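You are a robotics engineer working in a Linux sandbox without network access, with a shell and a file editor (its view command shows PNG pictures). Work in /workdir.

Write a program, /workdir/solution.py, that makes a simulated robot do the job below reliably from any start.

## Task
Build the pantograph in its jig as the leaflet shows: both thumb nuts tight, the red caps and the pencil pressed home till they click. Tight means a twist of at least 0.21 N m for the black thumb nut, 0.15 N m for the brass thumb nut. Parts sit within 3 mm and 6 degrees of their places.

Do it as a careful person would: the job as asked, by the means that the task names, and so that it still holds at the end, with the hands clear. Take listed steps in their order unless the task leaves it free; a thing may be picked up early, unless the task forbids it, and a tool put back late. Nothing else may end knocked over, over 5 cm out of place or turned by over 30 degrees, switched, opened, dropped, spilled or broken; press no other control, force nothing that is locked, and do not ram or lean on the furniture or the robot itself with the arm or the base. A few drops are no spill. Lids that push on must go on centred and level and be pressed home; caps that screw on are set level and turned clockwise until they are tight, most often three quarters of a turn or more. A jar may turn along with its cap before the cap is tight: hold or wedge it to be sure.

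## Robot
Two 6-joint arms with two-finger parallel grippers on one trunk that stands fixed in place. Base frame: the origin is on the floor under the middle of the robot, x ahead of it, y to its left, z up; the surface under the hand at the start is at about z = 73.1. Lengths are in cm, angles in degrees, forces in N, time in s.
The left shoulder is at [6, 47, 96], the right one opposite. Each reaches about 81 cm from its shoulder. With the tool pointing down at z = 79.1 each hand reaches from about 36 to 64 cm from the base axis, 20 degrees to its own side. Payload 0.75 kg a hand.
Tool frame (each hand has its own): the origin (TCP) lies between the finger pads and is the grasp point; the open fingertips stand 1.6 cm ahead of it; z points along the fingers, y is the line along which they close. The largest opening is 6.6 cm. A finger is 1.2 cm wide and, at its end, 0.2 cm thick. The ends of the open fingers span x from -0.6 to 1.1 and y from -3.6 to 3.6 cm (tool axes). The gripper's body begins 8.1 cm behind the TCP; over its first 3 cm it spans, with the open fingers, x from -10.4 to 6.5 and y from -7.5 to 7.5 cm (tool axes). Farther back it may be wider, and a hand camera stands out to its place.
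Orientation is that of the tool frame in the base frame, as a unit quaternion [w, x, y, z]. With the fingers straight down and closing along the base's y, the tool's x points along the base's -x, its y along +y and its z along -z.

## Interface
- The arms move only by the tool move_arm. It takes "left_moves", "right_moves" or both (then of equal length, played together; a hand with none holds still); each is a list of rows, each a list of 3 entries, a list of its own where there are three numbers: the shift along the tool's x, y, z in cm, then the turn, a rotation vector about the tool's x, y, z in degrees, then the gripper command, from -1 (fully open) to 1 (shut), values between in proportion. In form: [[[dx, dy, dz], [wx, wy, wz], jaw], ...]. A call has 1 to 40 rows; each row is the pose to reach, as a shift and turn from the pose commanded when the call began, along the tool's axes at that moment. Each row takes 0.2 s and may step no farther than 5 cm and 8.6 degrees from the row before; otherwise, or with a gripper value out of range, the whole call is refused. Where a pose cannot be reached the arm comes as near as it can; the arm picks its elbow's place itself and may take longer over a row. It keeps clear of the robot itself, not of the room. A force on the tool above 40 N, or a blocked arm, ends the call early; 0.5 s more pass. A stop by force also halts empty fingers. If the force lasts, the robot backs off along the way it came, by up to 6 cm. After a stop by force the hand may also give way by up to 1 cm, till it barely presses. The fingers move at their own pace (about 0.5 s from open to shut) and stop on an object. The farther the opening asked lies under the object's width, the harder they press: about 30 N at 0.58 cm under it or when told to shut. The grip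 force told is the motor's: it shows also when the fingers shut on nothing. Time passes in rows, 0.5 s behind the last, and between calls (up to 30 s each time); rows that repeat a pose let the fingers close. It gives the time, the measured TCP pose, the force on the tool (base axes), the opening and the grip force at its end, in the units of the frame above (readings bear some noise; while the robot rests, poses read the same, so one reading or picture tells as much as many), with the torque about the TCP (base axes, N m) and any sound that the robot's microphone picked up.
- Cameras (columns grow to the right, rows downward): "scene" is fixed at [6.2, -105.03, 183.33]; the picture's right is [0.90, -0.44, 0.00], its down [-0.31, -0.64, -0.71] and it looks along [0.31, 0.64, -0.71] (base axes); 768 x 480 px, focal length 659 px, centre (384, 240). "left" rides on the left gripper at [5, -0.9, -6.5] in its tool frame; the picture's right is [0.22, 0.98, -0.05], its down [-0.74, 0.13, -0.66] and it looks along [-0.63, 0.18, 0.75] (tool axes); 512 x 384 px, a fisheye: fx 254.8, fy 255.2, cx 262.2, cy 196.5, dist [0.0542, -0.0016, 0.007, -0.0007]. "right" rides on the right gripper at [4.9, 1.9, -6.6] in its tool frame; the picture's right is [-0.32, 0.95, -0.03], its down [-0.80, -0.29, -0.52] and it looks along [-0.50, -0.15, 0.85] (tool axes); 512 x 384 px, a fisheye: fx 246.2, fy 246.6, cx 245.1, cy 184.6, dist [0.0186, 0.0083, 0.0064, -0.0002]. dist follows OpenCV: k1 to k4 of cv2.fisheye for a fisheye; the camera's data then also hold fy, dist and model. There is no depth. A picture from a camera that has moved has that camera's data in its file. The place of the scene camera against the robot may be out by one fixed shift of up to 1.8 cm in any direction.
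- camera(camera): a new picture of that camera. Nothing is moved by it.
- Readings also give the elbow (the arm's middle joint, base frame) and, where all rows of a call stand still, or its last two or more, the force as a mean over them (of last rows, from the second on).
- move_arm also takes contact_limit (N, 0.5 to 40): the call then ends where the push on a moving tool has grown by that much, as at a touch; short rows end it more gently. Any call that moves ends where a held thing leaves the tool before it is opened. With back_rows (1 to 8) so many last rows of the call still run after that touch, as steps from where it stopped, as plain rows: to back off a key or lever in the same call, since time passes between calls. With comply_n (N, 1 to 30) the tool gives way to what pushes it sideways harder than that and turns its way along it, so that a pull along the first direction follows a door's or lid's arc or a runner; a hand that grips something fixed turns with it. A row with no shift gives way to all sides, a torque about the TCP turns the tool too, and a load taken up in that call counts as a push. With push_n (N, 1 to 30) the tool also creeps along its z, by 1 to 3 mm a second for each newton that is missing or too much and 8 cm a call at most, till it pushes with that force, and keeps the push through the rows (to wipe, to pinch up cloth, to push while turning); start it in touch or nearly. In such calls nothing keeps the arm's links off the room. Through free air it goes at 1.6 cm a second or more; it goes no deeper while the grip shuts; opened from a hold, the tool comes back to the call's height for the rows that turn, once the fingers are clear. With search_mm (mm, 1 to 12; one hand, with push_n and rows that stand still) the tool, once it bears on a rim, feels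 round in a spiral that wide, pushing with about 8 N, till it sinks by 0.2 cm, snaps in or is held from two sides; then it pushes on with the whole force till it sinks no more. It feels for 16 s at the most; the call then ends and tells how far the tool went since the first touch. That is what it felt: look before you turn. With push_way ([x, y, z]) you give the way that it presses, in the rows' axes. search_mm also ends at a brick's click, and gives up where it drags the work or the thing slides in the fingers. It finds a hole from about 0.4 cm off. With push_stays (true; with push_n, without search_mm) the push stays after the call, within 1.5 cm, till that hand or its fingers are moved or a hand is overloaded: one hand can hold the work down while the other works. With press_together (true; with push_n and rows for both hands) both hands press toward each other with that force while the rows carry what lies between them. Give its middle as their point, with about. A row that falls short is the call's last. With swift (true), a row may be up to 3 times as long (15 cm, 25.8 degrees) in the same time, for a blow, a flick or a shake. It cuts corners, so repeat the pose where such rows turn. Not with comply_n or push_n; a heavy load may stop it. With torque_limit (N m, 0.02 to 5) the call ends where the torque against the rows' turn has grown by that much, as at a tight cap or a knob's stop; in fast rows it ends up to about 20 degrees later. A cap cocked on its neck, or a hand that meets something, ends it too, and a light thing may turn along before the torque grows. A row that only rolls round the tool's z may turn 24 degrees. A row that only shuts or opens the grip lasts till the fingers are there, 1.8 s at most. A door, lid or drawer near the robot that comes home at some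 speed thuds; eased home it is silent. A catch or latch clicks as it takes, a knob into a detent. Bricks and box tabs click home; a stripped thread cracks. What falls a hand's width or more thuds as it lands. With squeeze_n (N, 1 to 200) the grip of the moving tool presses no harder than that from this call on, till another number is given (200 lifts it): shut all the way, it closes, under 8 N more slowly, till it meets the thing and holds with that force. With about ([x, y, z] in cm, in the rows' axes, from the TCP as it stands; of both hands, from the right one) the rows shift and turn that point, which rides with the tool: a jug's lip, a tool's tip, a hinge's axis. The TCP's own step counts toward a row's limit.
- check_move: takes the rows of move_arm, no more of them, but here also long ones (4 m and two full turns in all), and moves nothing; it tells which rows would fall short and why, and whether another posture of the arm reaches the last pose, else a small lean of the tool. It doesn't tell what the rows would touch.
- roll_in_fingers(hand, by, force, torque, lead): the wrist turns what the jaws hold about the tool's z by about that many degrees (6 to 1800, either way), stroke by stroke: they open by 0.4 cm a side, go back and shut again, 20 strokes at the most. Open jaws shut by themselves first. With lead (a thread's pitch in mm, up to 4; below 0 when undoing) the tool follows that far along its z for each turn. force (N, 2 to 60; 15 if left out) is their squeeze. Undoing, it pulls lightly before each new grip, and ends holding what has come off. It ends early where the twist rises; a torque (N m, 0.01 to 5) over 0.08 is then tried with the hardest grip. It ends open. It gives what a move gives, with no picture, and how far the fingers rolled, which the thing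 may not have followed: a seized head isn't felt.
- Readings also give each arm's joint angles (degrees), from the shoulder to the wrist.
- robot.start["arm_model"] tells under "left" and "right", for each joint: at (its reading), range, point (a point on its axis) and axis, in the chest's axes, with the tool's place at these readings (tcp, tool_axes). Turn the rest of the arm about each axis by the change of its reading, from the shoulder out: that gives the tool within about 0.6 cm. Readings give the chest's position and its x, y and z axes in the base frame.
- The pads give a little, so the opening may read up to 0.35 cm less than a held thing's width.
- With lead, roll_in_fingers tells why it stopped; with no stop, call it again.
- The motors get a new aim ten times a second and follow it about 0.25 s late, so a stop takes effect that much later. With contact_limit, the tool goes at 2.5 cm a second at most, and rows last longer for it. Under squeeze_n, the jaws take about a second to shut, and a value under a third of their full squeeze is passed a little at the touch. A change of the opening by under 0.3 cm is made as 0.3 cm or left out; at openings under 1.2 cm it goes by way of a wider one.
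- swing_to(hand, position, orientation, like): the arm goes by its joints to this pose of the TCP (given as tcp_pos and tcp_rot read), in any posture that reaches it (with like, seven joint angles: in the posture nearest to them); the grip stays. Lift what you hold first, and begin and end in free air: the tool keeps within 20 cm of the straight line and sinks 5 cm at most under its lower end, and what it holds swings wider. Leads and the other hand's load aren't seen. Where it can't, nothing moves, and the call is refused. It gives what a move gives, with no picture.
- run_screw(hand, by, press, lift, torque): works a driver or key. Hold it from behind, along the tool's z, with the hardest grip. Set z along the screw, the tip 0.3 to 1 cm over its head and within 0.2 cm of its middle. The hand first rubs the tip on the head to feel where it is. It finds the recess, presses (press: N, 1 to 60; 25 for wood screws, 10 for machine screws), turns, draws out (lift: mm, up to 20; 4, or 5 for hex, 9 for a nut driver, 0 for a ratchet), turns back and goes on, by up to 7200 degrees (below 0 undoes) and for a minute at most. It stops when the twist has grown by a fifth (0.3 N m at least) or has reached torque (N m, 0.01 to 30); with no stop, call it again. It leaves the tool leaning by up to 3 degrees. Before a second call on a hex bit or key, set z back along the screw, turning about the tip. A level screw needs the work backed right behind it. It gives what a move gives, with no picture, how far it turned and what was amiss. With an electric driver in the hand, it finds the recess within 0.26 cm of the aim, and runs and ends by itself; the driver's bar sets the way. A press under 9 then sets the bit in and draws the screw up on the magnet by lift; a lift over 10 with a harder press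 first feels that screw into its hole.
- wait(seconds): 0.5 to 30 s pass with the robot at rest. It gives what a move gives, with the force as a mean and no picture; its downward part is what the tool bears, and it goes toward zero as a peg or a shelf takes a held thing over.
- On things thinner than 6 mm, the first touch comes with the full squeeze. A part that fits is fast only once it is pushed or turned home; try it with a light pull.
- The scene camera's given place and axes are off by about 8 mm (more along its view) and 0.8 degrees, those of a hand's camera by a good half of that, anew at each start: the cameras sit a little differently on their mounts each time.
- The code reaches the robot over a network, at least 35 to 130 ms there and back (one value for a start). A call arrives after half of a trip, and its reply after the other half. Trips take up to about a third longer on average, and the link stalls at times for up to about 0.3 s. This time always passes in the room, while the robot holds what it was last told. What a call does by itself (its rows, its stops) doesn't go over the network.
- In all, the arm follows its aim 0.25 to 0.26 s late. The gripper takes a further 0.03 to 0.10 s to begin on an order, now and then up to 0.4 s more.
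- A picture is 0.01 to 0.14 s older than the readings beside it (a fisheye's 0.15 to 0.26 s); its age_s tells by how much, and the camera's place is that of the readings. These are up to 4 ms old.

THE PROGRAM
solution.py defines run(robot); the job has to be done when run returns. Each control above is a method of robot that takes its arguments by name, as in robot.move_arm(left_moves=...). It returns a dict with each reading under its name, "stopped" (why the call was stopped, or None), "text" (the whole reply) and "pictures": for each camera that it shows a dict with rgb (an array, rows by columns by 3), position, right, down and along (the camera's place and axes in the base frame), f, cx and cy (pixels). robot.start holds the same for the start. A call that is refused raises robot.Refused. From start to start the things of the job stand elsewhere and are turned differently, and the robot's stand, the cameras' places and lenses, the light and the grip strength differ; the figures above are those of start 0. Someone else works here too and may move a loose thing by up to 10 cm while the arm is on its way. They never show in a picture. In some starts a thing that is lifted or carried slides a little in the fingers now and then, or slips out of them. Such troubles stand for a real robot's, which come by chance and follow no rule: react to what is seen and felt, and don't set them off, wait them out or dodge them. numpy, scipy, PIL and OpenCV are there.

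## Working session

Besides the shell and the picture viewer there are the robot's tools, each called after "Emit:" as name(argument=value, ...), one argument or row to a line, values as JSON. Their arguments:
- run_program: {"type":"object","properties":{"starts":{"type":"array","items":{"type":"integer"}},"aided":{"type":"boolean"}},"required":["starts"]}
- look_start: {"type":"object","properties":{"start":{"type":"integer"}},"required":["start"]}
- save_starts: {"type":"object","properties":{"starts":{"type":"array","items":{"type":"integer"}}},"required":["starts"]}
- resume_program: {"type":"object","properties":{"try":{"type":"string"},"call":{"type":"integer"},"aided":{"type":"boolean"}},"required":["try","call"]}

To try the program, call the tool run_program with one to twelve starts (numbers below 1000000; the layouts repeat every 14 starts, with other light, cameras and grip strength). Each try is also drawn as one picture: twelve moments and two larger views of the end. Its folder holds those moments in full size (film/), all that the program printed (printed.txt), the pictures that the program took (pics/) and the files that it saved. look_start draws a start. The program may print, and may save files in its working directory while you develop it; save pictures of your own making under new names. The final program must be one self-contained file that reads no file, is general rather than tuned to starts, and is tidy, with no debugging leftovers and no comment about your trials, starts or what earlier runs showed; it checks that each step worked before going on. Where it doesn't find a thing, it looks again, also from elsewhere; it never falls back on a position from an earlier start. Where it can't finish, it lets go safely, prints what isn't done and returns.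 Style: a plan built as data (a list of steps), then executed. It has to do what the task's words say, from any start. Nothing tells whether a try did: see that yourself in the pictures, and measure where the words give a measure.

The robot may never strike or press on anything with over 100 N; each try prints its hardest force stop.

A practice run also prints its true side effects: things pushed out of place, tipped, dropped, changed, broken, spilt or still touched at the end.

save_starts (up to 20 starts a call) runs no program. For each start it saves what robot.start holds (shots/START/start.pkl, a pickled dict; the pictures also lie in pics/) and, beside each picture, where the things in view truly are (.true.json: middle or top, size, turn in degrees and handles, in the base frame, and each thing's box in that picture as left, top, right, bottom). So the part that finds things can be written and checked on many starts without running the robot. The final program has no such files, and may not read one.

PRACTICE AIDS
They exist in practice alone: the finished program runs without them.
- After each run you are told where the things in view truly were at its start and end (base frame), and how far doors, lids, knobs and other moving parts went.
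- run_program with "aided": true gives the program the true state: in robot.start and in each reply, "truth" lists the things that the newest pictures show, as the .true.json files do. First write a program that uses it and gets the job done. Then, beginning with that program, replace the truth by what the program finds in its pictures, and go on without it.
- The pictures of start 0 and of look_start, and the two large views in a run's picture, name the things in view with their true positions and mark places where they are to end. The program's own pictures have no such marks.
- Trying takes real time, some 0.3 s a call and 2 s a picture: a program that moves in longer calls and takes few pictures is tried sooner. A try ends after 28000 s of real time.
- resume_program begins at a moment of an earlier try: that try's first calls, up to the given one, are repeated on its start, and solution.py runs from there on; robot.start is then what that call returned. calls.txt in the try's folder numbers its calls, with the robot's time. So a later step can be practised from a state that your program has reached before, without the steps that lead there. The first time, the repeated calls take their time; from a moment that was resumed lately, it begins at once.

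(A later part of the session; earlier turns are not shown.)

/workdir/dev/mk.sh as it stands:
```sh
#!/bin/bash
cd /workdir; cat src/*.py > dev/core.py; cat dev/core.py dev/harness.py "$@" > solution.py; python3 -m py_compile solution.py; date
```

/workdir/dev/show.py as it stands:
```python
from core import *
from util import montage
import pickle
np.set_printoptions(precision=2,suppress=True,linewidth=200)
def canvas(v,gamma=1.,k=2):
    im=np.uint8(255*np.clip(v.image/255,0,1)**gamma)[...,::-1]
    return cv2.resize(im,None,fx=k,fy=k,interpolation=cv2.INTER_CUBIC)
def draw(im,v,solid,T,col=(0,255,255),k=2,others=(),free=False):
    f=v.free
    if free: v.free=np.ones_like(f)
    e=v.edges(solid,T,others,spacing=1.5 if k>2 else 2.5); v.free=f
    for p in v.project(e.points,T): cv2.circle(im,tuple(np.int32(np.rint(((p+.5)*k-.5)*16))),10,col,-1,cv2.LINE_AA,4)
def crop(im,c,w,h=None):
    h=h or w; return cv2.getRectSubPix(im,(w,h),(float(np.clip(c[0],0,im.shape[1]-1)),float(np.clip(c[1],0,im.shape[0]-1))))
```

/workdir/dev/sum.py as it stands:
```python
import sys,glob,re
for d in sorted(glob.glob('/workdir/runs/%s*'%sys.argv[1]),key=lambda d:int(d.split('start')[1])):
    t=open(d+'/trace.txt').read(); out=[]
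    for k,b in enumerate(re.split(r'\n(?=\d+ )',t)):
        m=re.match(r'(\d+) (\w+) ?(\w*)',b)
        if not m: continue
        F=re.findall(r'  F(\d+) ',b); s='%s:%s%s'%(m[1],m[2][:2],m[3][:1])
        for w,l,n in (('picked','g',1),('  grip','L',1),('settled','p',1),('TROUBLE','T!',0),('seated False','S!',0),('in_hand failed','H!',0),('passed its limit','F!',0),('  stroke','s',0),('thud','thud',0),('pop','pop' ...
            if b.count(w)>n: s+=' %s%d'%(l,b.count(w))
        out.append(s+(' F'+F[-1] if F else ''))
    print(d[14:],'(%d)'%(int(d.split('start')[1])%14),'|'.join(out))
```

```bash
cd /workdir; cat src/60_cell.py; cat dev/x9.py dev/x15.py dev/from.sh dev/harness.py
```

```text
# --------------------------------------------------- moving about, and finding

KIT = {"right": ["red cap"] * 3 + ["pencil stand", "pencil", "brass thumb nut", "tracer stand", "tracer pin",
                                   "black thumb nut", "anchor block"] + ["pivot pin"] * 3,
       "left": ["pencil bar", "anchor bar", "short bar", "short bar"]}
AMPLE = 3.                               # clearances are not told apart beyond this
DETOURS = [(0, 0), (2.5, 0), (5, 0), (2.5, 7), (8, 0), (6, 7), (2.5, 15), (12, 0), (9, 15), (17, 0),
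           (5, 25), (13, 25), (24, 10)]      # how far a way rises, and how far it is drawn in


def resting(across, yaw, height=.04, tip=.01):
    """The slack of a thing that lies on a level top."""
    return np.diag([across, across, height, tip, tip, yaw])


class Cell(Rig):
    """All that is known about the things on the table, and how to get round among them."""

    def __init__(self, robot):
        super().__init__(robot)
        self.parts, self.stands, self.walls, self.trays = [], [], [], {}
        self.random = np.random.default_rng(0)

    def things(self, *skip):
        """What stands on the table at a known place."""
        every = [self.jig, *self.trays.values(), *self.stands, *self.parts]
        return [thing for thing in every if thing.T is not None and thing not in skip]

    def around(self, thing):
        """What might hide a part of the thing."""
        return [other for other in self.things(thing) if other not in self.trays.values()
                and length(other.middle - thing.middle) < other.solid.radius + thing.solid.radius + 5]

    def ground(self, spots):
        """The points of the table, the trays or the jig's plate at the given x and y."""
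        spots = np.c_[spots[:, :2], np.full(len(spots), self.table + .1)]
        level = np.full(len(spots), self.table)
        for slab in [self.jig, *self.trays.values()]:
            planes = slab.solid.planes[0]
            on = (apply(inv(slab.T), spots) @ planes[:, :3].T + planes[:, 3]).max(1) < 0
            level[on] = slab.T[2, 3]
        return np.c_[spots[:, :2], level]

    # ---- keeping clear

    def gaps(self, bodies, things, floor=0.):
        """For each pose of the (solid, poses) bodies, their distance from the table and the things."""
        gaps = np.full(len(bodies[0][1]), AMPLE)
        clouds = [apply(thing.T, thing.solid.cloud) for thing in things]
        for solid, poses in bodies:
            corners = apply(poses, solid.corners)
            low, high = corners.min(1) - AMPLE, corners.max(1) + AMPLE
            gaps = np.minimum(gaps, corners[..., 2].min(1) - self.table - floor)
            for thing, cloud in zip(things, clouds):
                near = np.flatnonzero((gaps > 0) & ((low < cloud.max(0)) & (high > cloud.min(0))).all(1))
                for i in np.array_split(near, len(near) // 200 + 1) if len(near) else ():
                    first = thing.solid.distance(apply(inv(thing.T), corners[i])).min(1)
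                    close = cloud[((cloud > low[i].min(0)) & (cloud < high[i].max(0))).all(1)]
                    second = solid.distance(apply(inv(poses[i]), close)).min(1, initial=AMPLE)
                    gaps[i] = np.minimum(gaps[i], np.minimum(first, second))
        return gaps

    def clearance(self, arm, q, things, floor=0.):
        """How far the arm and its load keep from the things at each row of joint angles."""
        bodies = arm.bodies(q, max(arm.width, arm.opening))
        if arm.held:
            bodies.append((arm.held.solid, arm.tool_at(q) @ arm.grip))
        return self.gaps(bodies, things, floor)

    def obstacles(self, arm):
        return self.things(arm.held) + self.walls + self.limbs(self.other(arm))

    def way_to(self, arm, q):
        """Joint angles that go up, across as low and far out as is clear, and down to q; with their clearance."""
        ends, ways = np.array([arm.q, q]), []
        heights = arm.tool_at(ends)[:, 2, 3]
        for rise, back in DETOURS:
            up, down = (arm.shift(end, Z * max(heights.min() + rise - z, least))
                        for end, z, least in zip(ends, heights, (0, 1.5)))
            for leg in up, down:
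                out = (arm.tool_at(leg[-1])[:3, 3] - SHOULDER[arm.side]) * (1, 1, 0)
                leg += arm.shift(leg[-1], -unit(out) * np.clip(length(out) - 38, 0, back))[1:]
            path = np.array([*up, *between(up[-1], down[-1]), *down[-2::-1]])
            spots = arm.tool_at(path)[:, :2, 3]
            aloft = (length(spots - spots[0]) > .6) & (length(spots - spots[-1]) > .6)
            across = np.zeros(len(path), bool)
            across[len(up) - 1:len(path) - len(down) + 1] = aloft.any() or np.abs(q - arm.q).max() > 12
            gap = min(self.clearance(arm, path[aloft | across], self.things(arm.held)).min(initial=AMPLE),
                      self.clearance(arm, path[across], self.walls).min(initial=AMPLE),
                      self.clearance(arm, path[1:], self.limbs(self.other(arm)), -np.inf).min())
            ways.append((gap, path[1:]))
            if gap > 2:
                break
        return max(ways, key=lambda way: way[0])

    def travel(self, arm, q, rest=1, first=False):
        """Goes to q by a clear way; if this arm comes `first`, the other makes room for it."""
        if arm.adrift:
            arm.follow(arm.shift(arm.q, 4 * Z)[1:])
            arm.swing(arm.aim)
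        gap, path = self.way_to(arm, q)
        if gap < 2 and first and not self.other(arm).held:
            self.park(self.other(arm))
            gap, path = self.way_to(arm, q)
        if gap < .8:
            raise Failed(f"the {arm.side} arm finds no clear way")
        arm.trim[:] = 0
        if not arm.follow(path, rest):
            raise Failed(f"the {arm.side} arm was stopped on its way")

    def parked(self, arm):
        return np.abs(arm.q - PARKED)[:3].max() < 6

    def park(self, arm):
        if not self.parked(arm):
            self.travel(arm, PARKED, rest=0)

    # ---- looking

    def viewpoint(self, arm, points, distance, views=(), floor=0., skip=()):
        """A clear posture that shows the points, from elsewhere than the given views."""
        target = points.mean(0)
        q = self.facing(arm, target, *self.random.uniform(
            (distance, -80, -25, -100), (distance + 12, 80, 70, 100), (1500, 4)).T)
        q = q[arm.reaches(q) & (q[:, 4] > 8) & (q[:, 2] > 28) & (np.abs(q[:, 5]) < 120)]
        tools = arm.tool_at(q)
        eyes = (tools @ arm.mount)[:, :3, 3]
        worth = distance / length(eyes - target) - np.abs(q - arm.q).max(1) / 600
        if views:
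            taken = unit(np.array([view.T[:3, 3] for view in views]) - target)
            worth += length(np.cross(unit(eyes - target)[:, None], taken)).min(1)
        lowest = np.minimum(apply(tools, PALM.corners)[..., 2].min(1), tools[:, 2, 3] - 2)
        order = [i for i in np.argsort(-worth) if lowest[i] > self.table + floor]
        blockers = [thing for thing in self.things(*skip) + self.limbs(self.other(arm))
                    if length(thing.middle - target) < thing.solid.radius + 12]
        sway = [Thing("limb", limb.solid, raised(limb.T, by)) for limb in self.limbs(self.other(arm)) for by in (-3, 4)]
        best, most = None, -np.inf
        for first in range(0, len(order), 40):
            batch = np.array(order[first:first + 40])
            if worth[batch[0]] < most + .25:
                break
            for i in batch[self.clearance(arm, q[batch], self.obstacles(arm) + sway) > 2.6]:
                hidden = np.any([thing.hides(eyes[i], points) for thing in blockers], 0).mean()
                if worth[i] - 1.5 * hidden > most and self.way_to(arm, q[i])[0] > 1.5:
                    best, most = q[i], worth[i] - 1.5 * hidden
        if best is None:
            raise Failed(f"the {arm.side} hand finds no place to look from")
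        return best

    def look(self, arm, points, distance, count, views=(), **how):
        """The given views and so many new ones."""
        views = list(views)
        for _ in range(count):
            self.travel(arm, self.viewpoint(arm, points, distance, views, **how), rest=2)
            views.append(self.picture(arm))
        return views

    def confirm(self, views, thing, least=.55):
        """Fits the thing within its slack; if the views don't bear that out, leaves it as it was."""
        before, others = thing.T, self.around(thing)
        for view in views:
            view.T = view.reckoned
        fit(views, [thing], others, [grope(views, thing, others)])
        if thing.match > least and thing.seen > 12:
            return True
        thing.T = before
        return False

    def find_tray(self, views, side):
        """Outlines the blue tray that the views show, with the rails that run across it."""
        grid = np.stack(np.meshgrid(np.arange(20, 100, .25), np.arange(-80, 80, .25)), -1)
        spots = np.c_[grid.reshape(-1, 2), np.full(grid.size // 2, self.table + BOARD * self.scale)]
        blue, count = 0, 1e-6
        for view in views:
            at, shown = view.index(view.project(spots))
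            blue, count = blue + shown * (likeness(view.tint[at], COLOURS["board"]) > .4), count + shown
        blue = (blue / count > .5) & (self.jig.solid.distance(apply(inv(self.jig.T), spots)) > .5)
        blue &= (spots[:, 1] > self.jig.T[1, 3]) == (side == "left")
        mask = cv2.morphologyEx(np.uint8(blue).reshape(grid.shape[:2]), cv2.MORPH_OPEN, np.ones((4, 4)))
        _, labels = cv2.connectedComponents(cv2.dilate(mask, np.ones((15, 15))))
        sizes = np.bincount(labels[mask > 0], minlength=1)
        if sizes.max() < 500:
            return None
        inside = grid[(labels == sizes.argmax()) & (mask > 0)]
        middle, (long, wide), angle = cv2.minAreaRect(np.float32(inside))
        if long < wide:
            long, wide, angle = wide, long, angle + 90
        T = pose((*middle, spots[0, 2])) @ turn(2, angle)
        pieces = [("board", box(long / 2, wide / 2, (-BOARD * self.scale, 0)))]
        filled, stops = np.histogram((inside - middle) @ T[:2, 0], np.arange(1.5 - long / 2, long / 2 - 1.5, .3))
        if side == "left":
            ends = stops[np.flatnonzero(np.diff(np.r_[0, filled < .3 * np.median(filled), 0]))]
            pieces += [("tube", box(span, wide / 2, (0, (RAIL - BOARD) * self.scale)))
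                       for span in ends.reshape(-1, 2)]
        self.trays[side] = Thing("tray", Solid(pieces), T)
        return self.trays[side]

    def candidates(self, views, solid, stances, centre, reach, count):
        """The poses round the centre at which the views show most of the solid's colours and edges."""
        step = .3 if solid.radius < 6 else .6
        offsets = np.stack(np.meshgrid(*[np.arange(-reach, reach, step)] * 2), -1).reshape(-1, 2)
        spots = self.ground(centre[:2] + offsets[length(offsets) < reach])
        tints, found = np.unique(solid.inner_tints, axis=0)[:, None], []
        for view in views:
            view.dull(self.ground(view.on_level(self.table + .3))[:, 2] == self.table, "table")
        for stance in stances:
            cores, shows = spots + apply(stance, solid.balance)[2] * Z, 0
            for view in views:
                at, shown = view.index(view.project(cores))
                shows = shows + likeness(view.tint[at], tints).max(0) * view.odd[at] * shown
            for part in set(self.things()) & set(self.parts):
                shows *= part.solid.distance(apply(inv(part.T), cores)) > .15
            likely = np.argsort(-shows)[:min(2000, 60 + (shows > .3 * shows.max()).sum())]
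            for heading in solid.headings(stance, min(20, 45 / solid.radius)):
                poses = pose(spots[likely]) @ heading
                found.append((colour_score(views, solid, poses), poses))
        enough = .6 * max(scores.max() for scores, _ in found)
        for scores, poses in found:
            tiles = np.where(scores > enough, np.floor(poses[:, :2, 3] / 6) @ (1, 100), np.nan)
            for tile in np.unique(tiles[scores > enough]):
                scores[tiles == tile] += 2.5 * edge_score(views, solid, poses[tiles == tile], 1)
        scores, poses = map(np.concatenate, zip(*found))
        marks, chosen = apply(poses, np.array([solid.middle, solid.middle + Z])), []
        for _ in range(count):
            k = scores.argmax()
            chosen.append(poses[k])
            scores[length(marks - marks[k]).max(1) < max(.8, solid.radius / 6)] = 0
        return chosen

    def search(self, views, thing, centre, reach, upright=False):
        """Seeks a thing round the centre, in any of the ways it can lie; returns whether it is found."""
        solid, thing.T = thing.solid, None
        stances = [pose(POINTED.get(thing.name, 0) * self.scale * Z)] + solid.stances[1:] * (not upright)
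        if thing.name.endswith("bar"):
            stances = [raised(T, (RAIL - BOARD) * self.scale) for T in stances] + stances * (not upright)
        best, most = None, .6 if thing in self.stands or thing.name in POINTED else .72
        for T in self.candidates(views, solid, stances, centre, reach, 3 + 2 * len(stances)):
            for spin in (0, 180) if thing.name == "pencil bar" else (0,):
                trial = Thing(thing.name, solid, T @ turn(2, spin))
                trial.slack = resting(.25, .5 / solid.radius, .08, .04 if thing.name == "pencil" else .01)
                if thing.name.endswith("bar") and self.confirm(views, trial, .25):
                    slid = trial.T @ pose(np.outer(np.r_[0:8:.1, -8:0:.1], X))
                    trial.T = slid[np.argmax(edge_score(views, solid, slid, 0) + colour_score(views, solid, slid))]
                    trial.slack /= 2
                if self.confirm(views, trial, .35) and not self.clashes(trial):
                    worth = trial.match + .3 * colour_score(views, solid, trial.T)
                    if thing.name == "pencil bar":
                        worth += self.detail(views, trial, lambda p: p[:, 2] > 1)[2].mean() - .55
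                    if worth > most:
                        best, most = trial, worth
            if most > 1.05:
                break
        if best:
            thing.T, thing.match = best.T, best.match
            if thing.name == "anchor bar" and self.bore(views, thing, 1) > self.bore(views, thing, -1):
                thing.T = thing.T @ turn(2, 180)
        return bool(best)

    def clashes(self, thing):
        """Whether the thing would take up the room of a known part."""
        inside = apply(thing.T, thing.solid.inner)
        return any((part.solid.distance(apply(inv(part.T), inside)) < 0).mean() > .25
                   for part in self.parts if part.T is not None)

    def bore(self, views, bar, end):
        """The radius that the views show for the hole at one end of a long bar."""
        middle = (end * PITCH * self.scale, 0)
        points, offsets, weights = self.detail(views, bar, lambda p: length(p[:, :2] - middle) < .6)
        return np.average(np.append(length(points[:, :2] - middle) - offsets, .4 * self.scale),
                          weights=np.append(weights, .1))

    def detail(self, views, thing, chosen):
        """The chosen edge points of the thing, with how far outside them the views' edges lie, and how surely."""
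        found = [(np.zeros((1, 3)), [0], [0])]
        for view in views:
            edges = view.edges(thing.solid, thing.T, spacing=1)
            edges = Edges(*(column[chosen(edges.points)] for column in edges))
            if len(edges.points):
                offset, weight = view.offsets(view.project(edges.points, thing.T), edges, 1.3)
                pixel = length(apply(thing.T, edges.points) - view.T[:3, 3]) / view.focal[0]
                found.append((edges.points, offset * pixel, weight))
        return [np.concatenate(column) for column in zip(*found)]

    def fence(self):
        """Walls off the robot's platform, and the leaflet's room behind the jig up to the trays."""
        apex = apply(self.jig.T, np.append(STATIONS["apex"], -PLATE) * self.scale)
        wings = []
        for side, sign in (("left", 1), ("right", -1)):
            width = 22
            if side in self.trays:
                tray = apply(self.trays[side].T, self.trays[side].solid.cloud) - apex
                width = (sign * tray[tray[:, 0] > 6, 1]).min(initial=38) - 1
            wings.append(np.array([(x, y, z) for y in (0, sign * width) for z in (0, 29)
                                   for x in (3.4 - abs(y) / 9 + z / 4, 26)]))
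        self.walls = [Thing("platform", PLATFORM, np.eye(4)),
                      Thing("leaflet", Solid([("white", wing) for wing in wings]), pose(apex))]

    def survey(self):
        """Finds the two trays and everything on them."""
        solids = make_parts(self.scale)
        self.fence()
        for arm in self.arms:
            sought = [Thing(name, solids[name], None) for name in KIT[arm.side]]
            for thing in sought:
                (self.stands if thing.name.endswith("stand") else self.parts).append(thing)
            for k, (x, y) in enumerate(((54, 38), (42, 46), (62, 32))):
                centre = np.array([x, y * np.sign(SHOULDER[arm.side][1]), self.table])
                self.travel(arm, self.facing(arm, centre, 40, 0, 15, 0), rest=2)
                views = [self.picture(arm)]
                for corner in (0, 0), (.5, .4), (-.5, .4), (-.5, -.4), (.5, -.4), None:
                    tray = self.find_tray(views, arm.side)
                    if tray:
                        self.fence()
                        centre = tray.T[:3, 3]
                    if tray and corner:
                        spot = apply(tray.T, np.append(tray.solid.high[:2] * corner, 2))
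                        views = self.look(arm, spot[None], 24, 1, views, floor=13)
                if arm.side in self.trays and all([self.search(views, thing, centre, 19 + 4 * k, k == 0)
                                                   for thing in sought if thing.T is None]):
                    break
            self.park(arm)


def main(robot):
    c=Builder(robot)
    c.calibrate(); c.survey()
    for st in PLAN:
        print(checkpoint(c),st.part,st.stations)
        c.carry_out(st)
    print(checkpoint(c),'end')
    for a in c.arms: c.park(a)
    builtins.print('DONE')
def main(robot):
    c=restore(robot,FROM)
    for st in PLAN[sum(p.built for p in c.parts):]:
        print(checkpoint(c),st.part,st.stations)
        c.carry_out(st)
    print(checkpoint(c))
    for a in c.arms: c.park(a)
#!/bin/bash
# from.sh 027_start13 417 [script]
cd /workdir; printf "FROM='%s/cell_%04d.pkl'\n" $1 $2 > tmp/from.py; dev/mk.sh ${3:-dev/x15.py} tmp/from.py
# ---- development harness (not part of the final program)
import pickle, time, sys, traceback, os
np.set_printoptions(precision=2,suppress=True,linewidth=200)
class Tap:
    """Logs every call and reply."""
    def __init__(s,robot): s._r=robot; s.Refused=robot.Refused; s.start=robot.start; s.log=[('start',{},dict(robot.start))]; s.truth={}
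    def __getstate__(s): return {}
    def __setstate__(s,d): pass
    def __getattr__(s,name):
        if name.startswith('_'): raise AttributeError(name)
        def call(**k):
            try: r=getattr(s._r,name)(**k)
            except s.Refused as e: s.log.append((name,k,str(e))); print('   REFUSED',name,e); raise
            s.log.append((name,k,dict(r)))
            if r.get('truth') is not None: s.truth=r['truth']
            if name!='camera':
                extra=[l for l in r['text'].split('\n') if not l.startswith(('left_','right_','clock','chest','stops so far','stopped in')) and 'joints allow' not in l]
                if extra or r['stopped']: print('   [%d] %s:'%(len(s.log)-1,name),r['stopped'],extra)
            return r
        return call
def run(robot):
    import types; sys.modules.setdefault(__name__,types.ModuleType(__name__)).__dict__.update(globals())
    tap=Tap(robot); t=time.process_time()
    try: main(tap)
    except Exception as e: builtins.print('CRASH',repr(e),[(f.name,f.lineno) for f in traceback.extract_tb(e.__traceback__)][2:])
    finally:
        print('cpu',round(time.process_time()-t),'calls',len(tap.log)-1)
        if getattr(robot,'replay',False) is not True: pickle.dump(tap.log,open('log.pkl','wb')); pickle.dump(SNAPS,open('snaps.pkl','wb'))
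def checkpoint(c,name=None):
    n=len(c.robot.log)-1+getattr(c,'call0',0)
    pickle.dump((n,c),open(name or 'cell_%04d.pkl'%n,'wb')); return n
class Unp(pickle.Unpickler):
    def find_class(s,m,n): return globals()[n] if n in globals() and not m.startswith(('numpy','scipy','builtins')) else super().find_class(m,n)
def restore(robot,path):
    n,c=Unp(open('/workdir/runs/'+path,'rb')).load(); c.call0=n; c.robot=robot
    for a in c.arms: a.robot=robot
    for p in c.parts: p.__dict__.setdefault('fast',False)
    return c
SNAPS=[]
def snap(c,views,thing,tag=''):
    """Keeps small crops of the views with their camera data."""
    n=len(c.robot.log)-1+getattr(c,'call0',0)
    SNAPS.append(dict(n=n,tag=tag,name=thing.name,T=thing.T,match=thing.match,scale=c.scale,jig=c.jig.T,views=[(np.uint8(np.clip(v.image+.5,0,255)),v.free,v.T,v.focal,v.centre,v.bend,v.white) for v in views]))
_confirm=Cell.confirm
def confirm(c,views,thing,*a,**k):
    ok=_confirm(c,views,thing,*a,**k)
    if thing in c.parts: snap(c,views,thing,sys._getframe(1).f_code.co_name+('' if ok else ' NO'))
    return ok
Cell.confirm=confirm
_balance=View.balance
def balance(v,white): v.white=white; _balance(v,white)
View.balance=balance
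import builtins
_out=open('trace.txt','w',buffering=1)
def print(*a,**k):
    s=' '.join(map(str,a)); builtins.print('  '*s.startswith(' ')+' '.join(s.split()).replace('[ ','[').replace(' ]',']'),file=_out)
    if 'TROUBLE' in s: builtins.print(s)
```

```bash
cd /workdir; python dev/sum.py 034; cat dev/tr.sh; dev/tr.sh 034_start15 562 70
```

```text
034_start14 (0) 100:anb g2 T!1 slip1|142:trp|163:pip|184:pip|209:pip
034_start15 (1) 75:anb g2|112:trp|135:pip|158:pip|186:pip|207:anb g2|244:shb|266:shb g2|299:peb g2|336:rec L4 p14 T!1 F6|474:rec F15|513:rec p3 F27|562:brt L5 p16 T!3 F!1 pop1
034_start19 (5) 78:anb g3 T!2 slip1|126:trp|150:pip T!5
034_start23 (9) 75:anb|97:trp|116:pip|138:pip|163:pip|185:anb|210:shb g2|247:shb g2|279:peb g2|315:rec F3|344:rec L2 p5 T!5 F18
034_start26 (12) 75:anb|97:trp|117:pip|137:pip|157:pip|178:anb|196:shb|220:shb g2|258:peb g3 T!1 slip1|316:rec T!5 F39
034_start27 (13) 75:anb|96:trp|118:pip|138:pip|159:pip|183:anb|203:shb g2|240:shb g2 p2|279:peb g2|316:rec L2 p5 F9|369:rec T!3 F30|469:rec p2 T!1 F12|519:brt s7|617:blt s7|707:pe g2 F15|757:en
#!/bin/bash
# tr.sh run firstcall [maxlines]
awk -v n=$2 '/^[0-9]+ /{on=($1==n)} on' /workdir/runs/$1*/trace.txt | sed 's/^ *//; s/\b0\././g; s/-\. /0 /g; s/\. / /g; s/\.\]/]/g' | cut -c1-140 | head -${3:-60}
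562 brass thumb nut ['tracer']
picked right w 2.53/2.60 m .81 lean 9 [.23 .04 .53] [.1 .02 .49]
grip [-.15 -.04 .04 .39 -1.21 -.44] m .70 [48.3 56 50.7 -.2 64.8 -.2] 0
settled [.05 -.06 .5] [.1 -.8 .1] [16 0 2]
pecked [.19 -.03 .5] [-.2 -1.8 -.2] [14 0 4]
pecked [.29 -.01 .5] [-.2 -3 -.1] [12 1 7]
settled [-.1 -.06 .35] [-.2 -2.3 -.1] [16  -3]
pecked [-.05 -.1 -.05] [-.1 -3.1 -.2] [16  1]
pecked [.04 -.09 -.06] [.1 -3.9 -.2] [5  2]
settled [-.06 -.05 .33] [-.1 -3.2 -.1] [-7 0 -4]
pecked [-.08 -.02 .01] [-.1 -3.5 .2] [9  -2]
pecked [.04 -.03 -.05] [-.1 -4.1 .2] [7 0 1]
settled [.09  .47] [.1 -3.7 .1] [12 0 -2]
pecked [.12 -.07 .1] [.1 -4.4 .1] [11 0 -2]
pecked [.17 -.07 -.08] [.1 -5.1 -.1] [10 -1 3]
grip [.07 .01 -.01 .21 3.41 .1] m .70 [48.3 56.8 48.9 .1 67.5 -.4] 0
settled [.09 -.05 .44] [0 2.9 -.1] [20  ]
pecked [.12 -.02 .15] [ 2.4 .2] [18 1 ]
pecked [.08 -.04 -.09] [0 1.9 .2] [17 0 4]
settled [-.05 -.03 .41] [.1 2.6 -.4] [5 -2 -2]
pecked [-.1 -.06 .04] [-.1 2.5 ] [10 -1 -1]
pecked [.03 -.05 -.1] [-.1 1.8 -.1] [14 -1 3]
settled [-.03 -.03 .17] [-.1 2.2 -] [14 0 -2]
pecked [.02 -.03 -.11] [-.1 1.7 .3] [15 -1 1]
pecked [.1 -.04 -.12] [ 1.1 -.2] [12 -1 4]
settled [-.11 -.04 .33] [-.1 2.1 -] [1 0 -3]
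pecked [-.07 .01 -.07] [0 1.6 -.1] [16 -1 ]
pecked [.03 0 -.09] [-.1 .5 -.1] [13 0 5]
grip [-.05 -.01 -.02 .23 -1.55 .34] m .67 [48.1 53.6 55 .4 60.8 -.5] 0
settled [-.06 -.05 .33] [0 -.9 ] [-4 -1 -4]
pecked [0 -.05 -.08] [ -1.5 -] [14 -1 2]
pecked [.08 -.06 -.1] [0 -2.1 -] [11  3]
settled [.01 -.06 .21] [ -1.6 -] [7  -2]
pecked [.03 -.05 -.07] [0 -2 -] [15 0 1]
pecked [.07 -.06 -.09] [0 -2.6 -.1] [12 1 5]
settled [-.12 -.05 .39] [.1 -1.6 -.2] [-4 -2 -4]
pecked [-.07 -.02 -.07] [.1 -2.2 -] [15 -1 2]
pecked [-.01 -.02 -.08] [ -3 .1] [10 0 3]
settled [.01 .08 .43] [0 -2.5 ] [-8 -2 -3]
pecked [.21 .05 .41] [-.1 -3.4 ] [10 -2 5]
pecked [.21 .01 -.11] [.1 -4.6 .1] [11 0 2]
grip [.11 .03 -.07 .08 4.52 -.51] m .73 [48.1 55.2 52.2 .5 64.1 -.6] 0
grip [-.08 -.03 .02 -.29 -.85 .18] m .74 [48 51.6 59.9 .9 55.5 -.6] 0
settled [.04 -.02 .21] [ -.3 .2] [14  -4]
pecked [.03 -.05 -.05] [ -.6 .1] [14 0 ]
pecked [.1 -.06 -.05] [ -1.1 .1] [13 1 3]
settled [-.04 -.03 .21] [-.3 -.3 .1] [12  -1]
pecked [-.02 0 -.04] [-.2 -.7 .1] [11 1 -1]
pecked [.12 -.02 -.08] [-.1 -1.6 -.1] [11 1 4]
settled [-.06 -.04 .48] [ -.4 -.1] [-7  -2]
pecked [-.02 -.03 -.07] [.1 -1.3 -.1] [14 1 1]
pecked [.1 -.05 -.09] [0 -2.3 -.1] [12 0 5]
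settled [.01 -.04 .25] [ -1.6 -.2] [7 -1 -2]
pecked [-.05 -.04 -.04] [-.1 -1.8 .1] [11  -1]
pecked [.08 -.02 -.09] [-.1 -2.8 ] [9 -1 3]
TROUBLE ['tracer'] the brass thumb nut does not go in
[687] move_arm: None ['heard: pop']
[692] move_arm: None ["right hand out of reach, approached as far as the arm can: row 1 (row 1: the arm can't take that pose from this postu
[694] move_arm: None ["right hand out of reach, approached as far as the arm can: row 12 (row 12: the arm can't take that pose from this pos
[695] move_arm: None ["right hand out of reach, approached as far as the arm can: row 1 (row 1: the arm can't take that pose from this postu
TROUBLE ['tracer'] the brass thumb nut is not where it was
[706] move_arm: stopped in row 7 (right hand): the force on the tool passed its limit at 57 N (the readings are from after the stop); the co
TROUBLE ['tracer'] the right arm was stopped on its way
cpu 50 calls 706
```

```bash
cd /workdir; sed -n 95,261p src/20_solids.py
```

```text
        hidden, rays = np.zeros(len(points), bool), points - eye
        squares = (rays * rays).sum(1)
        for planes, (middle, radius) in zip(self.planes, self.balls):
            nearest = eye + rays * np.clip(rays @ (middle - eye) / squares, 0, 1)[:, None]
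            i = np.flatnonzero(~hidden & (length(nearest - middle) < radius + 2 * abs(grow)))
            slope = planes[:, :3] @ rays[i].T + 1e-12
            t = (grow - planes[:, :3] @ eye - planes[:, 3])[:, None] / slope
            enter = np.where(slope < 0, t, 0).max(0, initial=0)
            hidden[i] = enter < np.where(slope > 0, t, 1).min(0, initial=1)
        return hidden

    def distance(self, points, far=3.):
        """How far the points are outside the solid, up to `far`; never too much."""
        flat = points.reshape(-1, 3)
        gaps, squares = np.full(len(flat), far), np.einsum("ij,ij->i", flat, flat)
        for planes, (middle, radius) in zip(self.planes, self.balls):
            i = np.flatnonzero(squares - 2 * flat @ middle < (radius + far)**2 - middle @ middle)
            gaps[i] = np.minimum(gaps[i], (planes[:, :3] @ flat[i].T + planes[:, 3:]).max(0))
        return gaps.reshape(points.shape[:-1])


# One finger in the tool's frame, with y counted outwards from its pad.
FINGER = Solid([("black", np.vstack([box((-.13, .8), (0, .2), (1.5, 1.58)),
                                     box((-1.3, 2), (.5, 2.2), (-4.1, -4)),
                                     box((-2.2, 2.05), (.7, 2.6), (-8.1, -6))])),
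                ("black", np.vstack([box((1, 2), (.53, 2.5), (-6, -4)),
                                     box((1, 2.7), (.58, 2.55), (-5.5, -4.5))]))])
PALM = Solid([("black", box(2.3, 7.5, (-10.3, -7.3))),
              ("black", box((-4, 2), 2.2, (-20, -8.3))),
              ("black", box((2, 6.5), 2.9, (-9.6, -7))),
              ("black", np.array([(x, y, z) for y in (-2.2, 2.2) for x, z in (
                  (-10.4, -9.6), (-11.5, -11.8), (-7.8, -14), (-4, -13), (-4, -11.5))]))])
LOWER_ARM = Solid([("black", box(3, 4, (-30, 2)))])
PLATFORM = Solid([("black", box((10, 19.5), 65, (70, 84)))])


# The jig's frame has its origin on the plate under the tracer and x towards the apex.
# Sizes are those of a kit whose long bars measure 30 cm; each kit's scale is measured.
PITCH = 14.03
STATIONS = {"tracer": (0, 0), "anchor": (0, 18.036), "left": (10.748, 9.018),
            "apex": (21.496, 0), "right": (10.748, -9.018), "pencil": (0, -18.036)}
PLATE, BOARD, RAIL, BAR, DECK = .84, .64, 1.45, .615, 1.42


def make_jig(scale):
    outline = [(-3.61, -21.08), (2.11, -21.08), (24.51, -3.12), (24.51, 3.12), (3.1, 22.17),
               (-3.61, 22.17)]
    frame = np.append(STATIONS["anchor"], 0)
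    rest = apply(pose((2.79, -15.68, 0)) @ turn(2, 40), box(.715, 1.335, (0, 2.09)))
    pivots = [STATIONS[name] for name in ("left", "apex", "right")]
    fittings = [box(1.39, 1.39, (0, 1.195)), box(2.335, 2.95, (0, .62)) + frame, rest]
    fittings += [lathe((1.395, 0), (1.395, .845), at=at) for at in pivots]
    rims = [oblong(.78, .78, 1.195), oblong(1.73, 2.36, .62) + frame]
    rims += [ring(.752, .845, at) for at in pivots]
    plate = np.array([(x, y, z) for x, y in outline for z in (-PLATE, 0)])
    return Solid([("plate", plate)] + [("wood", piece) for piece in fittings],
                 [("wood", rim) for rim in rims], scale)


# A place to hold a part: the point between the pads, the width there, the bearings of the tool's x
# in the part's frame, and how far the fingertips may reach past the point, with the cost of each depth.
Hold = namedtuple("Hold", "point width bearings depths")
PITCHES = np.r_[-180:-30:15, -30:70:5, 70:110:10, 120:180:15]
FINGERTIP = np.array([.3, 0, 1.58])
ROUND = 24


class Part(Solid):
    """A solid that is handled: its symmetry about z, the ways it can lie, and its grasps."""

    def __init__(self, pieces, holes, symmetry, holds, scale):
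        super().__init__(pieces, holes, scale)
        self.symmetry, self.spins = symmetry, turn(2, np.arange(symmetry) * 360 / symmetry)
        self.stances = self.find_stances()
        self.rank[self.lengthy] *= 3     # a bar's ends and holes tell more than its long sides
        if holds:
            self.find_grasps(holds, scale)

    def find_grasps(self, holds, scale):
        """Tool poses in the part's frame at which the shut fingers touch it only where they should."""
        point, width, angle, depth, pitch, cost = map(np.array, zip(*(
            (hold.point, hold.width * scale, angle, depth, pitch, cost) for hold in holds
            for angle in hold.bearings for depth, cost in hold.depths.items() for pitch in PITCHES)))
        grasps = (pose(point * scale) @ turn(2, angle) @ turn(1, 180 - pitch)
                  @ pose(np.outer(depth * scale, Z) - FINGERTIP))
        finger = grasps @ pose(np.outer(width / 2 + .15, Y))
        fits = FINGER.distance(apply(inv(finger), self.cloud)).min(1) > .1
        fits &= self.distance(apply(finger, FINGER.corners)).min(1) > .1
        self.grasps, self.widths, self.costs = grasps[fits], width[fits], cost[fits]

    def find_stances(self):
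        """Its poses at rest on the level z = 0, the upright one first."""
        downs, stances = [-Z], [np.eye(4)]
        planes = np.unique(ConvexHull(self.corners).equations.round(4), axis=0)
        for down, level in zip(planes[:, :3], planes[:, 3]):
            height = -(down @ self.balance + level)
            face = self.corners[self.corners @ down + level > -.005]
            stands = (planes @ np.append(self.balance + height * down, 1)).max() < .002
            known = (apply(self.spins, down) @ np.array(downs).T).max() > .98
            if stands and not known and length(np.ptp(face, axis=0)) > .6 * height:
                T = turn(1, np.degrees(np.arccos(-down[2]))) @ turn(2, -bearing(down))
                stances.append(pose(-apply(T, self.middle) * (1, 1, 0) - level * Z) @ T)
                downs.append(down)
        return stances

    def headings(self, stance, step):
        """The stance, turned about the vertical in all ways that differ."""
        period = 360 / self.symmetry if abs(stance[2, 2]) > .999 else 360
        return turn(2, np.arange(0, 1 if period < 20 else period, step)) @ stance


def bar(colour, half, holes, offsets):
    ends = [lathe((.985, 0), (.985, BAR), at=(x, 0), sides=18) for x in (-half, half)]
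    rims = [(colour, ring(radius, BAR, (x, 0))) for x, radius in holes]
    holds = [Hold((x, 0, BAR / 2), 1.97, (0, 180), {depth: cost + abs(x) / 2})
             for x in offsets for depth, cost in ((.55, 0), (.12, 1.5), (-.12, 3))]
    return [(colour, np.vstack(ends))], rims, 2 if half < PITCH else 1, holds


def nut(colour, radius, hub, bore):
    return ([(colour, lathe((radius, .48), (radius, 1.56))), (colour, lathe((hub, 0), (hub, .48)))],
            [(colour, ring(bore, 1.56)), (colour, ring(bore, 0)[::-1])],
            ROUND, [axial(1.02, 2 * radius, {.55: 0, .25: 1.5})])


def axial(z, width, depths, bearings=(0,)):
    return Hold((0, 0, z), width, bearings, depths)


# The parts that stand upright only in their stands, and how high they sit in them.
POINTED = {"pencil": .48, "tracer pin": .05}


def make_parts(scale):
    """The parts, each with its origin under its middle as it stands upright."""
    inner = [(x, .355) for x in (-PITCH / 3, 0, PITCH / 3)]
    plank, rims, _, holds = bar("pale wood", PITCH, inner + [(-PITCH, .355)], range(-6, 10, 3))
    shapes = {
        "anchor block": ([("grey", box(2.275, 1.66, (0, 1.4))),
                          ("steel", lathe((.355, 1.4), (.355, 2.92), (.25, 3.04)))], [], 2,
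                         [axial(2.5, .71, {.65: 1, .3: 2}, range(0, 180, 30)),
                          axial(1.3, 3.32, {.45: 0}), axial(1.3, 4.55, {.45: .5}, (90,))]),
        "tracer pin": ([("brass", box(.69, .69, (.66, 1.4))), ("black", lathe((.05, 0), (.26, .66))),
                        ("brass", lathe((.22, 1.4), (.22, 2.6))),
                        ("brass", lathe((.295, 2.6), (.295, 3.43), (.23, 3.51)))], [], 4,
                       [axial(2.7, .58, {.9: 0, .4: 1.5}, range(0, 90, 15))]),
        "pivot pin": ([("white", lathe((.72, 0), (.72, 1.36))),
                       ("white", lathe((.3, 1.36), (.3, 3.48), (.15, 3.675)))], [], ROUND,
                      [axial(2.6, .6, {.9: 0, .4: 1.5}), axial(3.2, .6, {.4: 2.5, .2: 5})]),
        "anchor bar": bar("pale wood", PITCH, inner + [(-PITCH, .45), (PITCH, .355)], range(-6, 7, 3)),
        "short bar": bar("red wood", PITCH / 2, [(-PITCH / 2, .365), (PITCH / 2, .365)], (-3, 0, 3)),
        "pencil bar": (plank + [("brass", lathe((.78, BAR), (.78, 2.07), at=(PITCH, 0)))],
                       rims + [("brass", ring(.415, 2.07, (PITCH, 0)))], 1, holds),
        "red cap": ([("red", lathe((.82, 0), (.82, 1.28), (.66, 1.46)))], [("red", ring(.33, 0)[::-1])],
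                    ROUND, [axial(.95, 1.64, {.6: 0}), axial(.7, 1.64, {.4: 1}),
                            axial(1.15, 1.64, {.2: 3, 0: 7, -.2: 12})]),
        "brass thumb nut": nut("brass", 1.27, .6, .315),
        "black thumb nut": nut("black", 1.62, .75, .415),
        "pencil": ([("green", lathe((.365, 1.), (.365, 8.77))), ("green", lathe((.66, 4.1), (.66, 5.55))),
                    ("pale wood", lathe((.04, 0), (.36, 1.)))], [], ROUND,
                   [axial(6.7, .73, {.9: 0}), axial(4.9, 1.32, {.35: 2})]),
        "pencil stand": ([("tube", lathe((.76, 0), (.76, 4.6)))], [], ROUND, []),
        "tracer stand": ([("wood", box(1.395, 1.395, (0, 1.17)))], [], 4, []),
    }
    return {name: Part(*shape, scale) for name, shape in shapes.items()}
```

```bash
cd /workdir; dev/tr.sh 034_start27 369 80 | cut -c1-90; dev/tr.sh 034_start26 316 30 | cut -c1-90; cat dev/sn.py | head -30; cat dev/logs.py | head -30
```

```text
369 red cap ['left']
picked right w 1.52/1.64 m .75 lean 40 [-.01 .06 .91] [.02 .13 1]
grip [ .04 .07 -.32 .37 .06] m .85 [45.5 63.8 41.4 -2.7 38.1 1.4] 0
settled [-.05 .02 .22] [-.1 2.4 .2] [8  -2]
pecked [.04 -.03 -.07] [-.3 1.7 .2] [14 1 -2]
pecked [.03 .09 -.32] [.1 1.3 .2] [13  -1]
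down [-.03 .04 -.81] [-.1 .9 .3] [14 1 -2]
seated True .72 89 [-.09 -.02 .06 -.39 2.79 .91]
F3 [0 .05 .03] [-6 6 7]
F6 [-.03 .1 .02] [-4 4 11]
F9 [-.11 .21 -.03] [-3 3 15]
F12 [-.18 .25 -.02] [-5 5 15]
F15 [-.18 .24 -.01] [-4 5 17]
F18 [-.18 .28 -.03] [-8 7 20]
F21 [-.18 .28 -.04] [-8 8 23]
F24 [-.19 .3 -.04] [-9 9 25]
F27 [-.21 .3 -.05] [-8 8 28]
F30 [-.23 .32 -.06] [-10 10 30]
seated True .79 89 [-.04 .01 .19 1.28 1.85 -1.01]
TROUBLE ['left'] the red cap does not sit as it should
F3 [-.12 .09 .07] [-4 4 7]
F6 [-.16 .13 .05] [-6 6 9]
F9 [-.15 .13 .02] [-3 3 13]
F12 [-.17 .16 -.01] [-5 4 15]
F15 [-.15 .2 -.02] [-9 8 18]
F18 [-.16 .25 -.03] [-9 8 20]
F21 [-.18 .26 -.04] [-2 2 23]
F24 [-.21 .3 -.04] [-7 6 25]
F27 [-.21 .3 -.05] [-12 11 28]
F30 [-.21 .3 -.06] [-11 11 31]
seated True .78 70 [-.06 .03 .19 1.15 1.82 -.1]
TROUBLE ['left'] the red cap does not sit as it should
F3 [.08 .01 .05] [2 -2 8]
F6 [.04 .04 .01] [8 -6 10]
F9 [-.03 .12 -.04] [4 -3 14]
F12 [-.12 .13 -.04] [4 -4 16]
F15 [-.13 .21 -.04] [-1 1 21]
F18 [-.23 .24 -.02] [-3 3 22]
F21 [-.3 .29 ] [-8 6 22]
F24 [-.31 .3 -.01] [-8 8 24]
F27 [-.32 .32 -.02] [-8 8 26]
F30 [-.31 .31 -.03] [-10 10 30]
F33 [-.27 .32 -.1] [-11 11 33]
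seated True .79 88 [.02 -.04 .18 1.32 2.12 -.11]
TROUBLE ['left'] the red cap does not sit as it should
F3 [.08 -.16 .07] [10 -9 10]
F6 [.04 .01 -.01] [8 -8 10]
F9 [-.09 .12 -.02] [11 -9 13]
F12 [-.15 .16 -.03] [9 -8 16]
F15 [-.22 .22 -.02] [3 -2 21]
F18 [-.33 .32 .01] [-5 4 19]
F21 [-.36 .33 -] [-6 7 22]
F24 [-.33 .3 -.02] [-10 10 25]
F27 [-.31 .31 -.04] [-11 10 28]
[464] move_arm: None ['heard: snap']
F30 [-.21 .24 -.1] [2 -2 29]
seated True .75 71 [-.06 .06 .04 .96 1.6 -1]
316 red cap ['apex']
TROUBLE ['apex'] the red cap is not where it was
picked right w 1.62/1.70 m .82 lean 50 [-.04 -.43 .56] [-.05 -.47 .59]
grip [.05 -.02 .01 -.02 .99 -.05] m .84 [36.1 67.9 36.6 -.7 29.5 .4] 0
settled [0 .07 .45] [.2 3.6 .1] [8 1 -2]
pecked [-.03 -.1 -.1] [ 2.9 -.3] [13 -1 -1]
pecked [-.02 .1 -.48] [.1 2.1 .2] [13 0 -2]
down [-.03 -.05 -.89] [0 1.3 -.2] [14 1 -2]
seated True .82 92 [-.02 -.02 .02 -.05 2.01 -1.21]
F3 [-.06 -.08 .11] [-8 -6 8]
F6 [-.14 -.11 .05] [-6 -4 12]
F9 [-.14 -.17 .04] [ 0 12]
F12 [-.18 -.21 .02] [-6 -5 17]
F15 [-.22 -.26 -.02] [-6 -6 20]
F18 [-.3 -.25 -] [-11 -7 23]
F21 [-.25 -.2 -.05] [-14 -10 26]
F24 [-.27 -.21 -.06] [-9 -7 30]
F27 [-.35 -.3 -] [-10 -9 27]
F30 [-.41 -.36 .02] [-10 -8 26]
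F33 [-.45 -.38 -.02] [-6 -4 25]
F36 [-.48 -.39 ] [-8 -7 22]
F39 [-.49 -.42 .04] [-8 -6 18]
seated True .83 89 [-.09  .17 .52 2.2 -4.5]
TROUBLE ['apex'] the red cap does not sit as it should
F3 [.01 .09 .09] [5 4 8]
F6 [-.13 .03 .06] [0 1 12]
F9 [-.21 -.12 -.02] [-5 -3 16]
F12 [-.31 -.18 -.03] [-5 -4 17]
F15 [-.33 -.16 -.04] [-11 -6 21]
F18 [-.33 -.17 -.06] [-12 -8 23]
"""sn.py run [name] : list snaps; sn.py run i j k .. : draw them"""
from logs import *
def mkview(t):
    im,free,T,f,cn,b,w=t; v=View(dict(f=f[0],fy=f[1],cx=cn[0],cy=cn[1],dist=b[:-1][::-1],rgb=im),T); v.image=np.float32(im); v.free=free; v.balance(w); return v
def snaps(run): return pickle.load(open(glob.glob('/workdir/runs/'+run+'*')[0]+'/snaps.pkl','rb'))
if __name__=='__main__':
    S=snaps(sys.argv[1]); a=sys.argv[2:]
    if not a or not a[0].isdigit():
        print(' | '.join('%d n%d %s %s %.2f'%(i,s['n'],s['tag'],'' if a else s['name'],s['match']) for i,s in enumerate(S) if not a or a[0]==s['name']))
    else:
        import os
        k=int(os.environ.get('K',3)); W=int(os.environ.get('W',400)); ims=[]
        for i in map(int,a):
            s=S[i]; so=make_parts(s['scale'])[s['name']]
            for t in s['views'][-int(os.environ.get('N',2)):]:
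                v=mkview(t); im=canvas(v,float(os.environ.get('G',.8)),k)
                if not os.environ.get('RAW'): draw(im,v,so,s['T'],k=k)
                ims.append(crop(im,v.project(np.array(eval(os.environ['AT']),float) if 'AT' in os.environ else so.middle,s['T'])*k,W))
        montage(ims,int(os.environ.get('C',4)),'/workdir/tmp/m.png')
from show import *
import glob,json,time,sys
class Tap:
    def __setstate__(s,d): pass
class Unp(pickle.Unpickler):
    def find_class(s,m,n): return globals()[n] if n in globals() and not m.startswith(('numpy','scipy','builtins')) else super().find_class(m,n)
class Stub:
    def camera(s,**k): return s.r
def load(run,name='cell.pkl'):
    d=glob.glob('/workdir/runs/'+run)[-1]
    n,c=Unp(open(d+'/'+name,'rb')).load(); return n,c,pickle.load(open(d+'/log.pkl','rb'))
def view_at(c,L,i):
    j=max(j for j in range(i) if L[j][0]!='camera' and isinstance(L[j][2],dict) and 'left_tcp_pos' in L[j][2])
    for a in c.arms: a.note(L[j][2])
    c.robot=Stub(); c.robot.r=L[i][2]
    return c.picture(c.arms[L[i][1]['camera']=='right'])
def views(c,L,n,side): return [view_at(c,L,i) for i in range(n+1,len(L)) if L[i][0]=='camera' and L[i][1]['camera']==side]
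def ortho(v,T,xs,ys,res=20):
    g=np.stack(np.meshgrid(np.arange(*xs,1/res),np.arange(*ys,1/res)[::-1],[0.]),-1)[:,:,0]
    return np.uint8(np.clip(cv2.remap(v.image,np.float32(v.project(g.reshape(-1,3),T)).reshape(*g.shape[:2],2),None,cv2.INTER_CUBIC),0,255))[...,::-1].copy()
```

```bash
cd /workdir; cat dev/lag.py | head -30; cat dev/ed.py; cat dev/mk.sh; sed -n 1,134p src/50_rig.py | head -70
```

```text
from logs import *
def track(L,side):
    aim=None; out=[]; q0=read_joints(side,L[0][2])
    for i,(n,k,r) in enumerate(L):
        if n=='swing_to' and k['hand']==side: aim=pose(k['position'],Rotation.from_quat(np.roll(k['orientation'],-1)).as_matrix()); q0=read_joints(side,r)
        elif n=='move_arm' and side+'_moves' in k:
            m=k[side+'_moves'][-1]; aim=aim@pose(m[0],Rotation.from_rotvec(m[1],degrees=True).as_matrix())
            q=read_joints(side,r); qa=inverse(side,aim)
            tau=np.degrees(jacobian(side,q)).T@np.r_[np.array(r[side+'_force'])/100,r[side+'_ft_torque']]
            out.append((i,len(k[side+'_moves']),q,q-q0,qa,tau)); q0=q
    return out
if __name__=='__main__':
    L=pickle.load(open(glob.glob('../runs/'+sys.argv[1]+'/log.pkl')[0],'rb'))
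    for i,n,q,dq,qa,tau in track(L,'right'):
        if int(sys.argv[2])<=i<=int(sys.argv[3]): print(i,n,'dq',' '.join('%5.2f'%x for x in dq[[0,1,2,4]]),'| lag',' '.join('%5.2f'%x for x in (q-qa)[[0,1,2,4,3]]),'| tau',' '.join('%5.2f'%x for x in tau[[0,1,2,4]]))
"""Tiny editing helpers."""
import re
def sub(f,a,b,n=1):
    p='/workdir/'+f; s=open(p).read(); assert a in s,(f,a[:60]); assert n!=1 or s.count(a)==1,('many',f,a[:60]); open(p,'w').write(s.replace(a,b))
def put(f,text):
    """Replace the def/class of the same name and indentation."""
    text=text.strip('\n'); m=re.match(r'( *)(def|class) (\w+)',text); p='/workdir/'+f; s=open(p).read()
    a=re.search(r'^%s%s %s\b'%m.groups(),s,re.M); assert a,(f,m.group(3))
    b=re.search(r'\n+(?= {0,%d}[^ \n])|\n*\Z'%len(m.group(1)),s[a.start():])
    open(p,'w').write(s[:a.start()]+text+s[a.start()+b.start():])
#!/bin/bash
cd /workdir; cat src/*.py > dev/core.py; cat dev/core.py dev/harness.py "$@" > solution.py; python3 -m py_compile solution.py; date
# ------------------------------------------------------------- calibration

TABLE_GUESS = 73.1
SIGHT = unit(np.array([0, -.27, 1]))             # in a hand's picture, clear of the fingers


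def leaning(azimuth, lean, roll):
    """Tool axes: pointing down, then leant outwards along the azimuth."""
    return turn(2, azimuth) @ turn(1, 180 - np.asarray(lean)) @ turn(2, roll)


class Rig:
    """The two arms and their cameras, calibrated against the jig."""

    def __init__(self, robot):
        self.robot = robot
        self.arms = [Arm(robot, side) for side in SHOULDER]
        self.scale, self.table = 1., TABLE_GUESS
        self.jig = Thing("jig", make_jig(1.), None)

    def other(self, arm):
        return self.arms[arm is self.arms[0]]

    def limbs(self, arm):
        return [Thing("limb", *body) for body in arm.bodies(arm.q, arm.width)]

    def picture(self, arm):
        """A view from the arm's camera, with the robot's own parts left out."""
        view = View(self.robot.camera(camera=arm.side)["pictures"][arm.side], arm.tool @ arm.mount)
        eye, far = view.T[:3, 3], apply(view.T, view.rays * 100)
        for limb in self.limbs(arm)[:2] + self.limbs(self.other(arm)):
            view.cover(limb.hides(eye, far, .06))
        if arm.white is None:
            at, shown = view.index(view.grid)
            colours = view.image[at][shown & (view.on_level(self.table)[:, 0] < 68).reshape(shown.shape)]
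            arm.white = np.median(colours[colours[:, 1] > .75 * np.percentile(colours[:, 1], 90)], 0)
        view.balance(arm.white)
        return view

    def facing(self, arm, target, distance, azimuth, lean, roll):
        """Joint angles that show the target from that far; the azimuth counts from the arm's."""
        axes = leaning(bearing(target - SHOULDER[arm.side]) + azimuth, lean, roll)
        eye = arm.mount[:3, 3] + np.multiply.outer(distance, arm.mount[:3, :3] @ SIGHT)
        return arm.joints_for(pose(target) @ axes @ pose(-eye))

    def find_jig(self, arm):
        """Looks for the green plate from high up, and returns its pose as this arm reckons it."""
        middle = self.jig.solid.middle * (.7, 1, 0)
        for y in (0, -18, 18):
            q = self.facing(arm, np.array([50, y, self.table]), 38, 0, 10, 0)
            if not arm.reaches(q):
                continue
            arm.glide(q, rest=1)
            view = self.picture(arm)
            for patch in blobs(view, "plate")[:1]:
                spot = np.median(view.on_level(self.table + PLATE)[patch], 0)
                guesses = pose(spot) @ turn(2, np.arange(-60, 61, 30)) @ pose(-middle)
                T = rough_jig(view, self.jig.solid, guesses, np.array([8, 8, 3, .08, .08, .6]))
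                if self.sight_jig(view, T) is not None:
                    return view.reckoned @ inv(view.T) @ T
        raise Failed("the jig is not to be seen")

    def sight_jig(self, view, T):
        """Fits the camera to the jig, which stands roughly at T; returns the fit's information."""
        self.jig.T, view.slack = T, np.repeat([2, .08], 3)
        H = fit([view], [], [self.jig], spreads=(4, 3, 2.5, 2, 1.5, 1, .8, .8))
        return H if self.jig.match > .7 and self.jig.seen > 120 else None

    def sight_poses(self, arm, jig, count):
        """Postures, as unlike as can be, that show the jig from well above it."""
```

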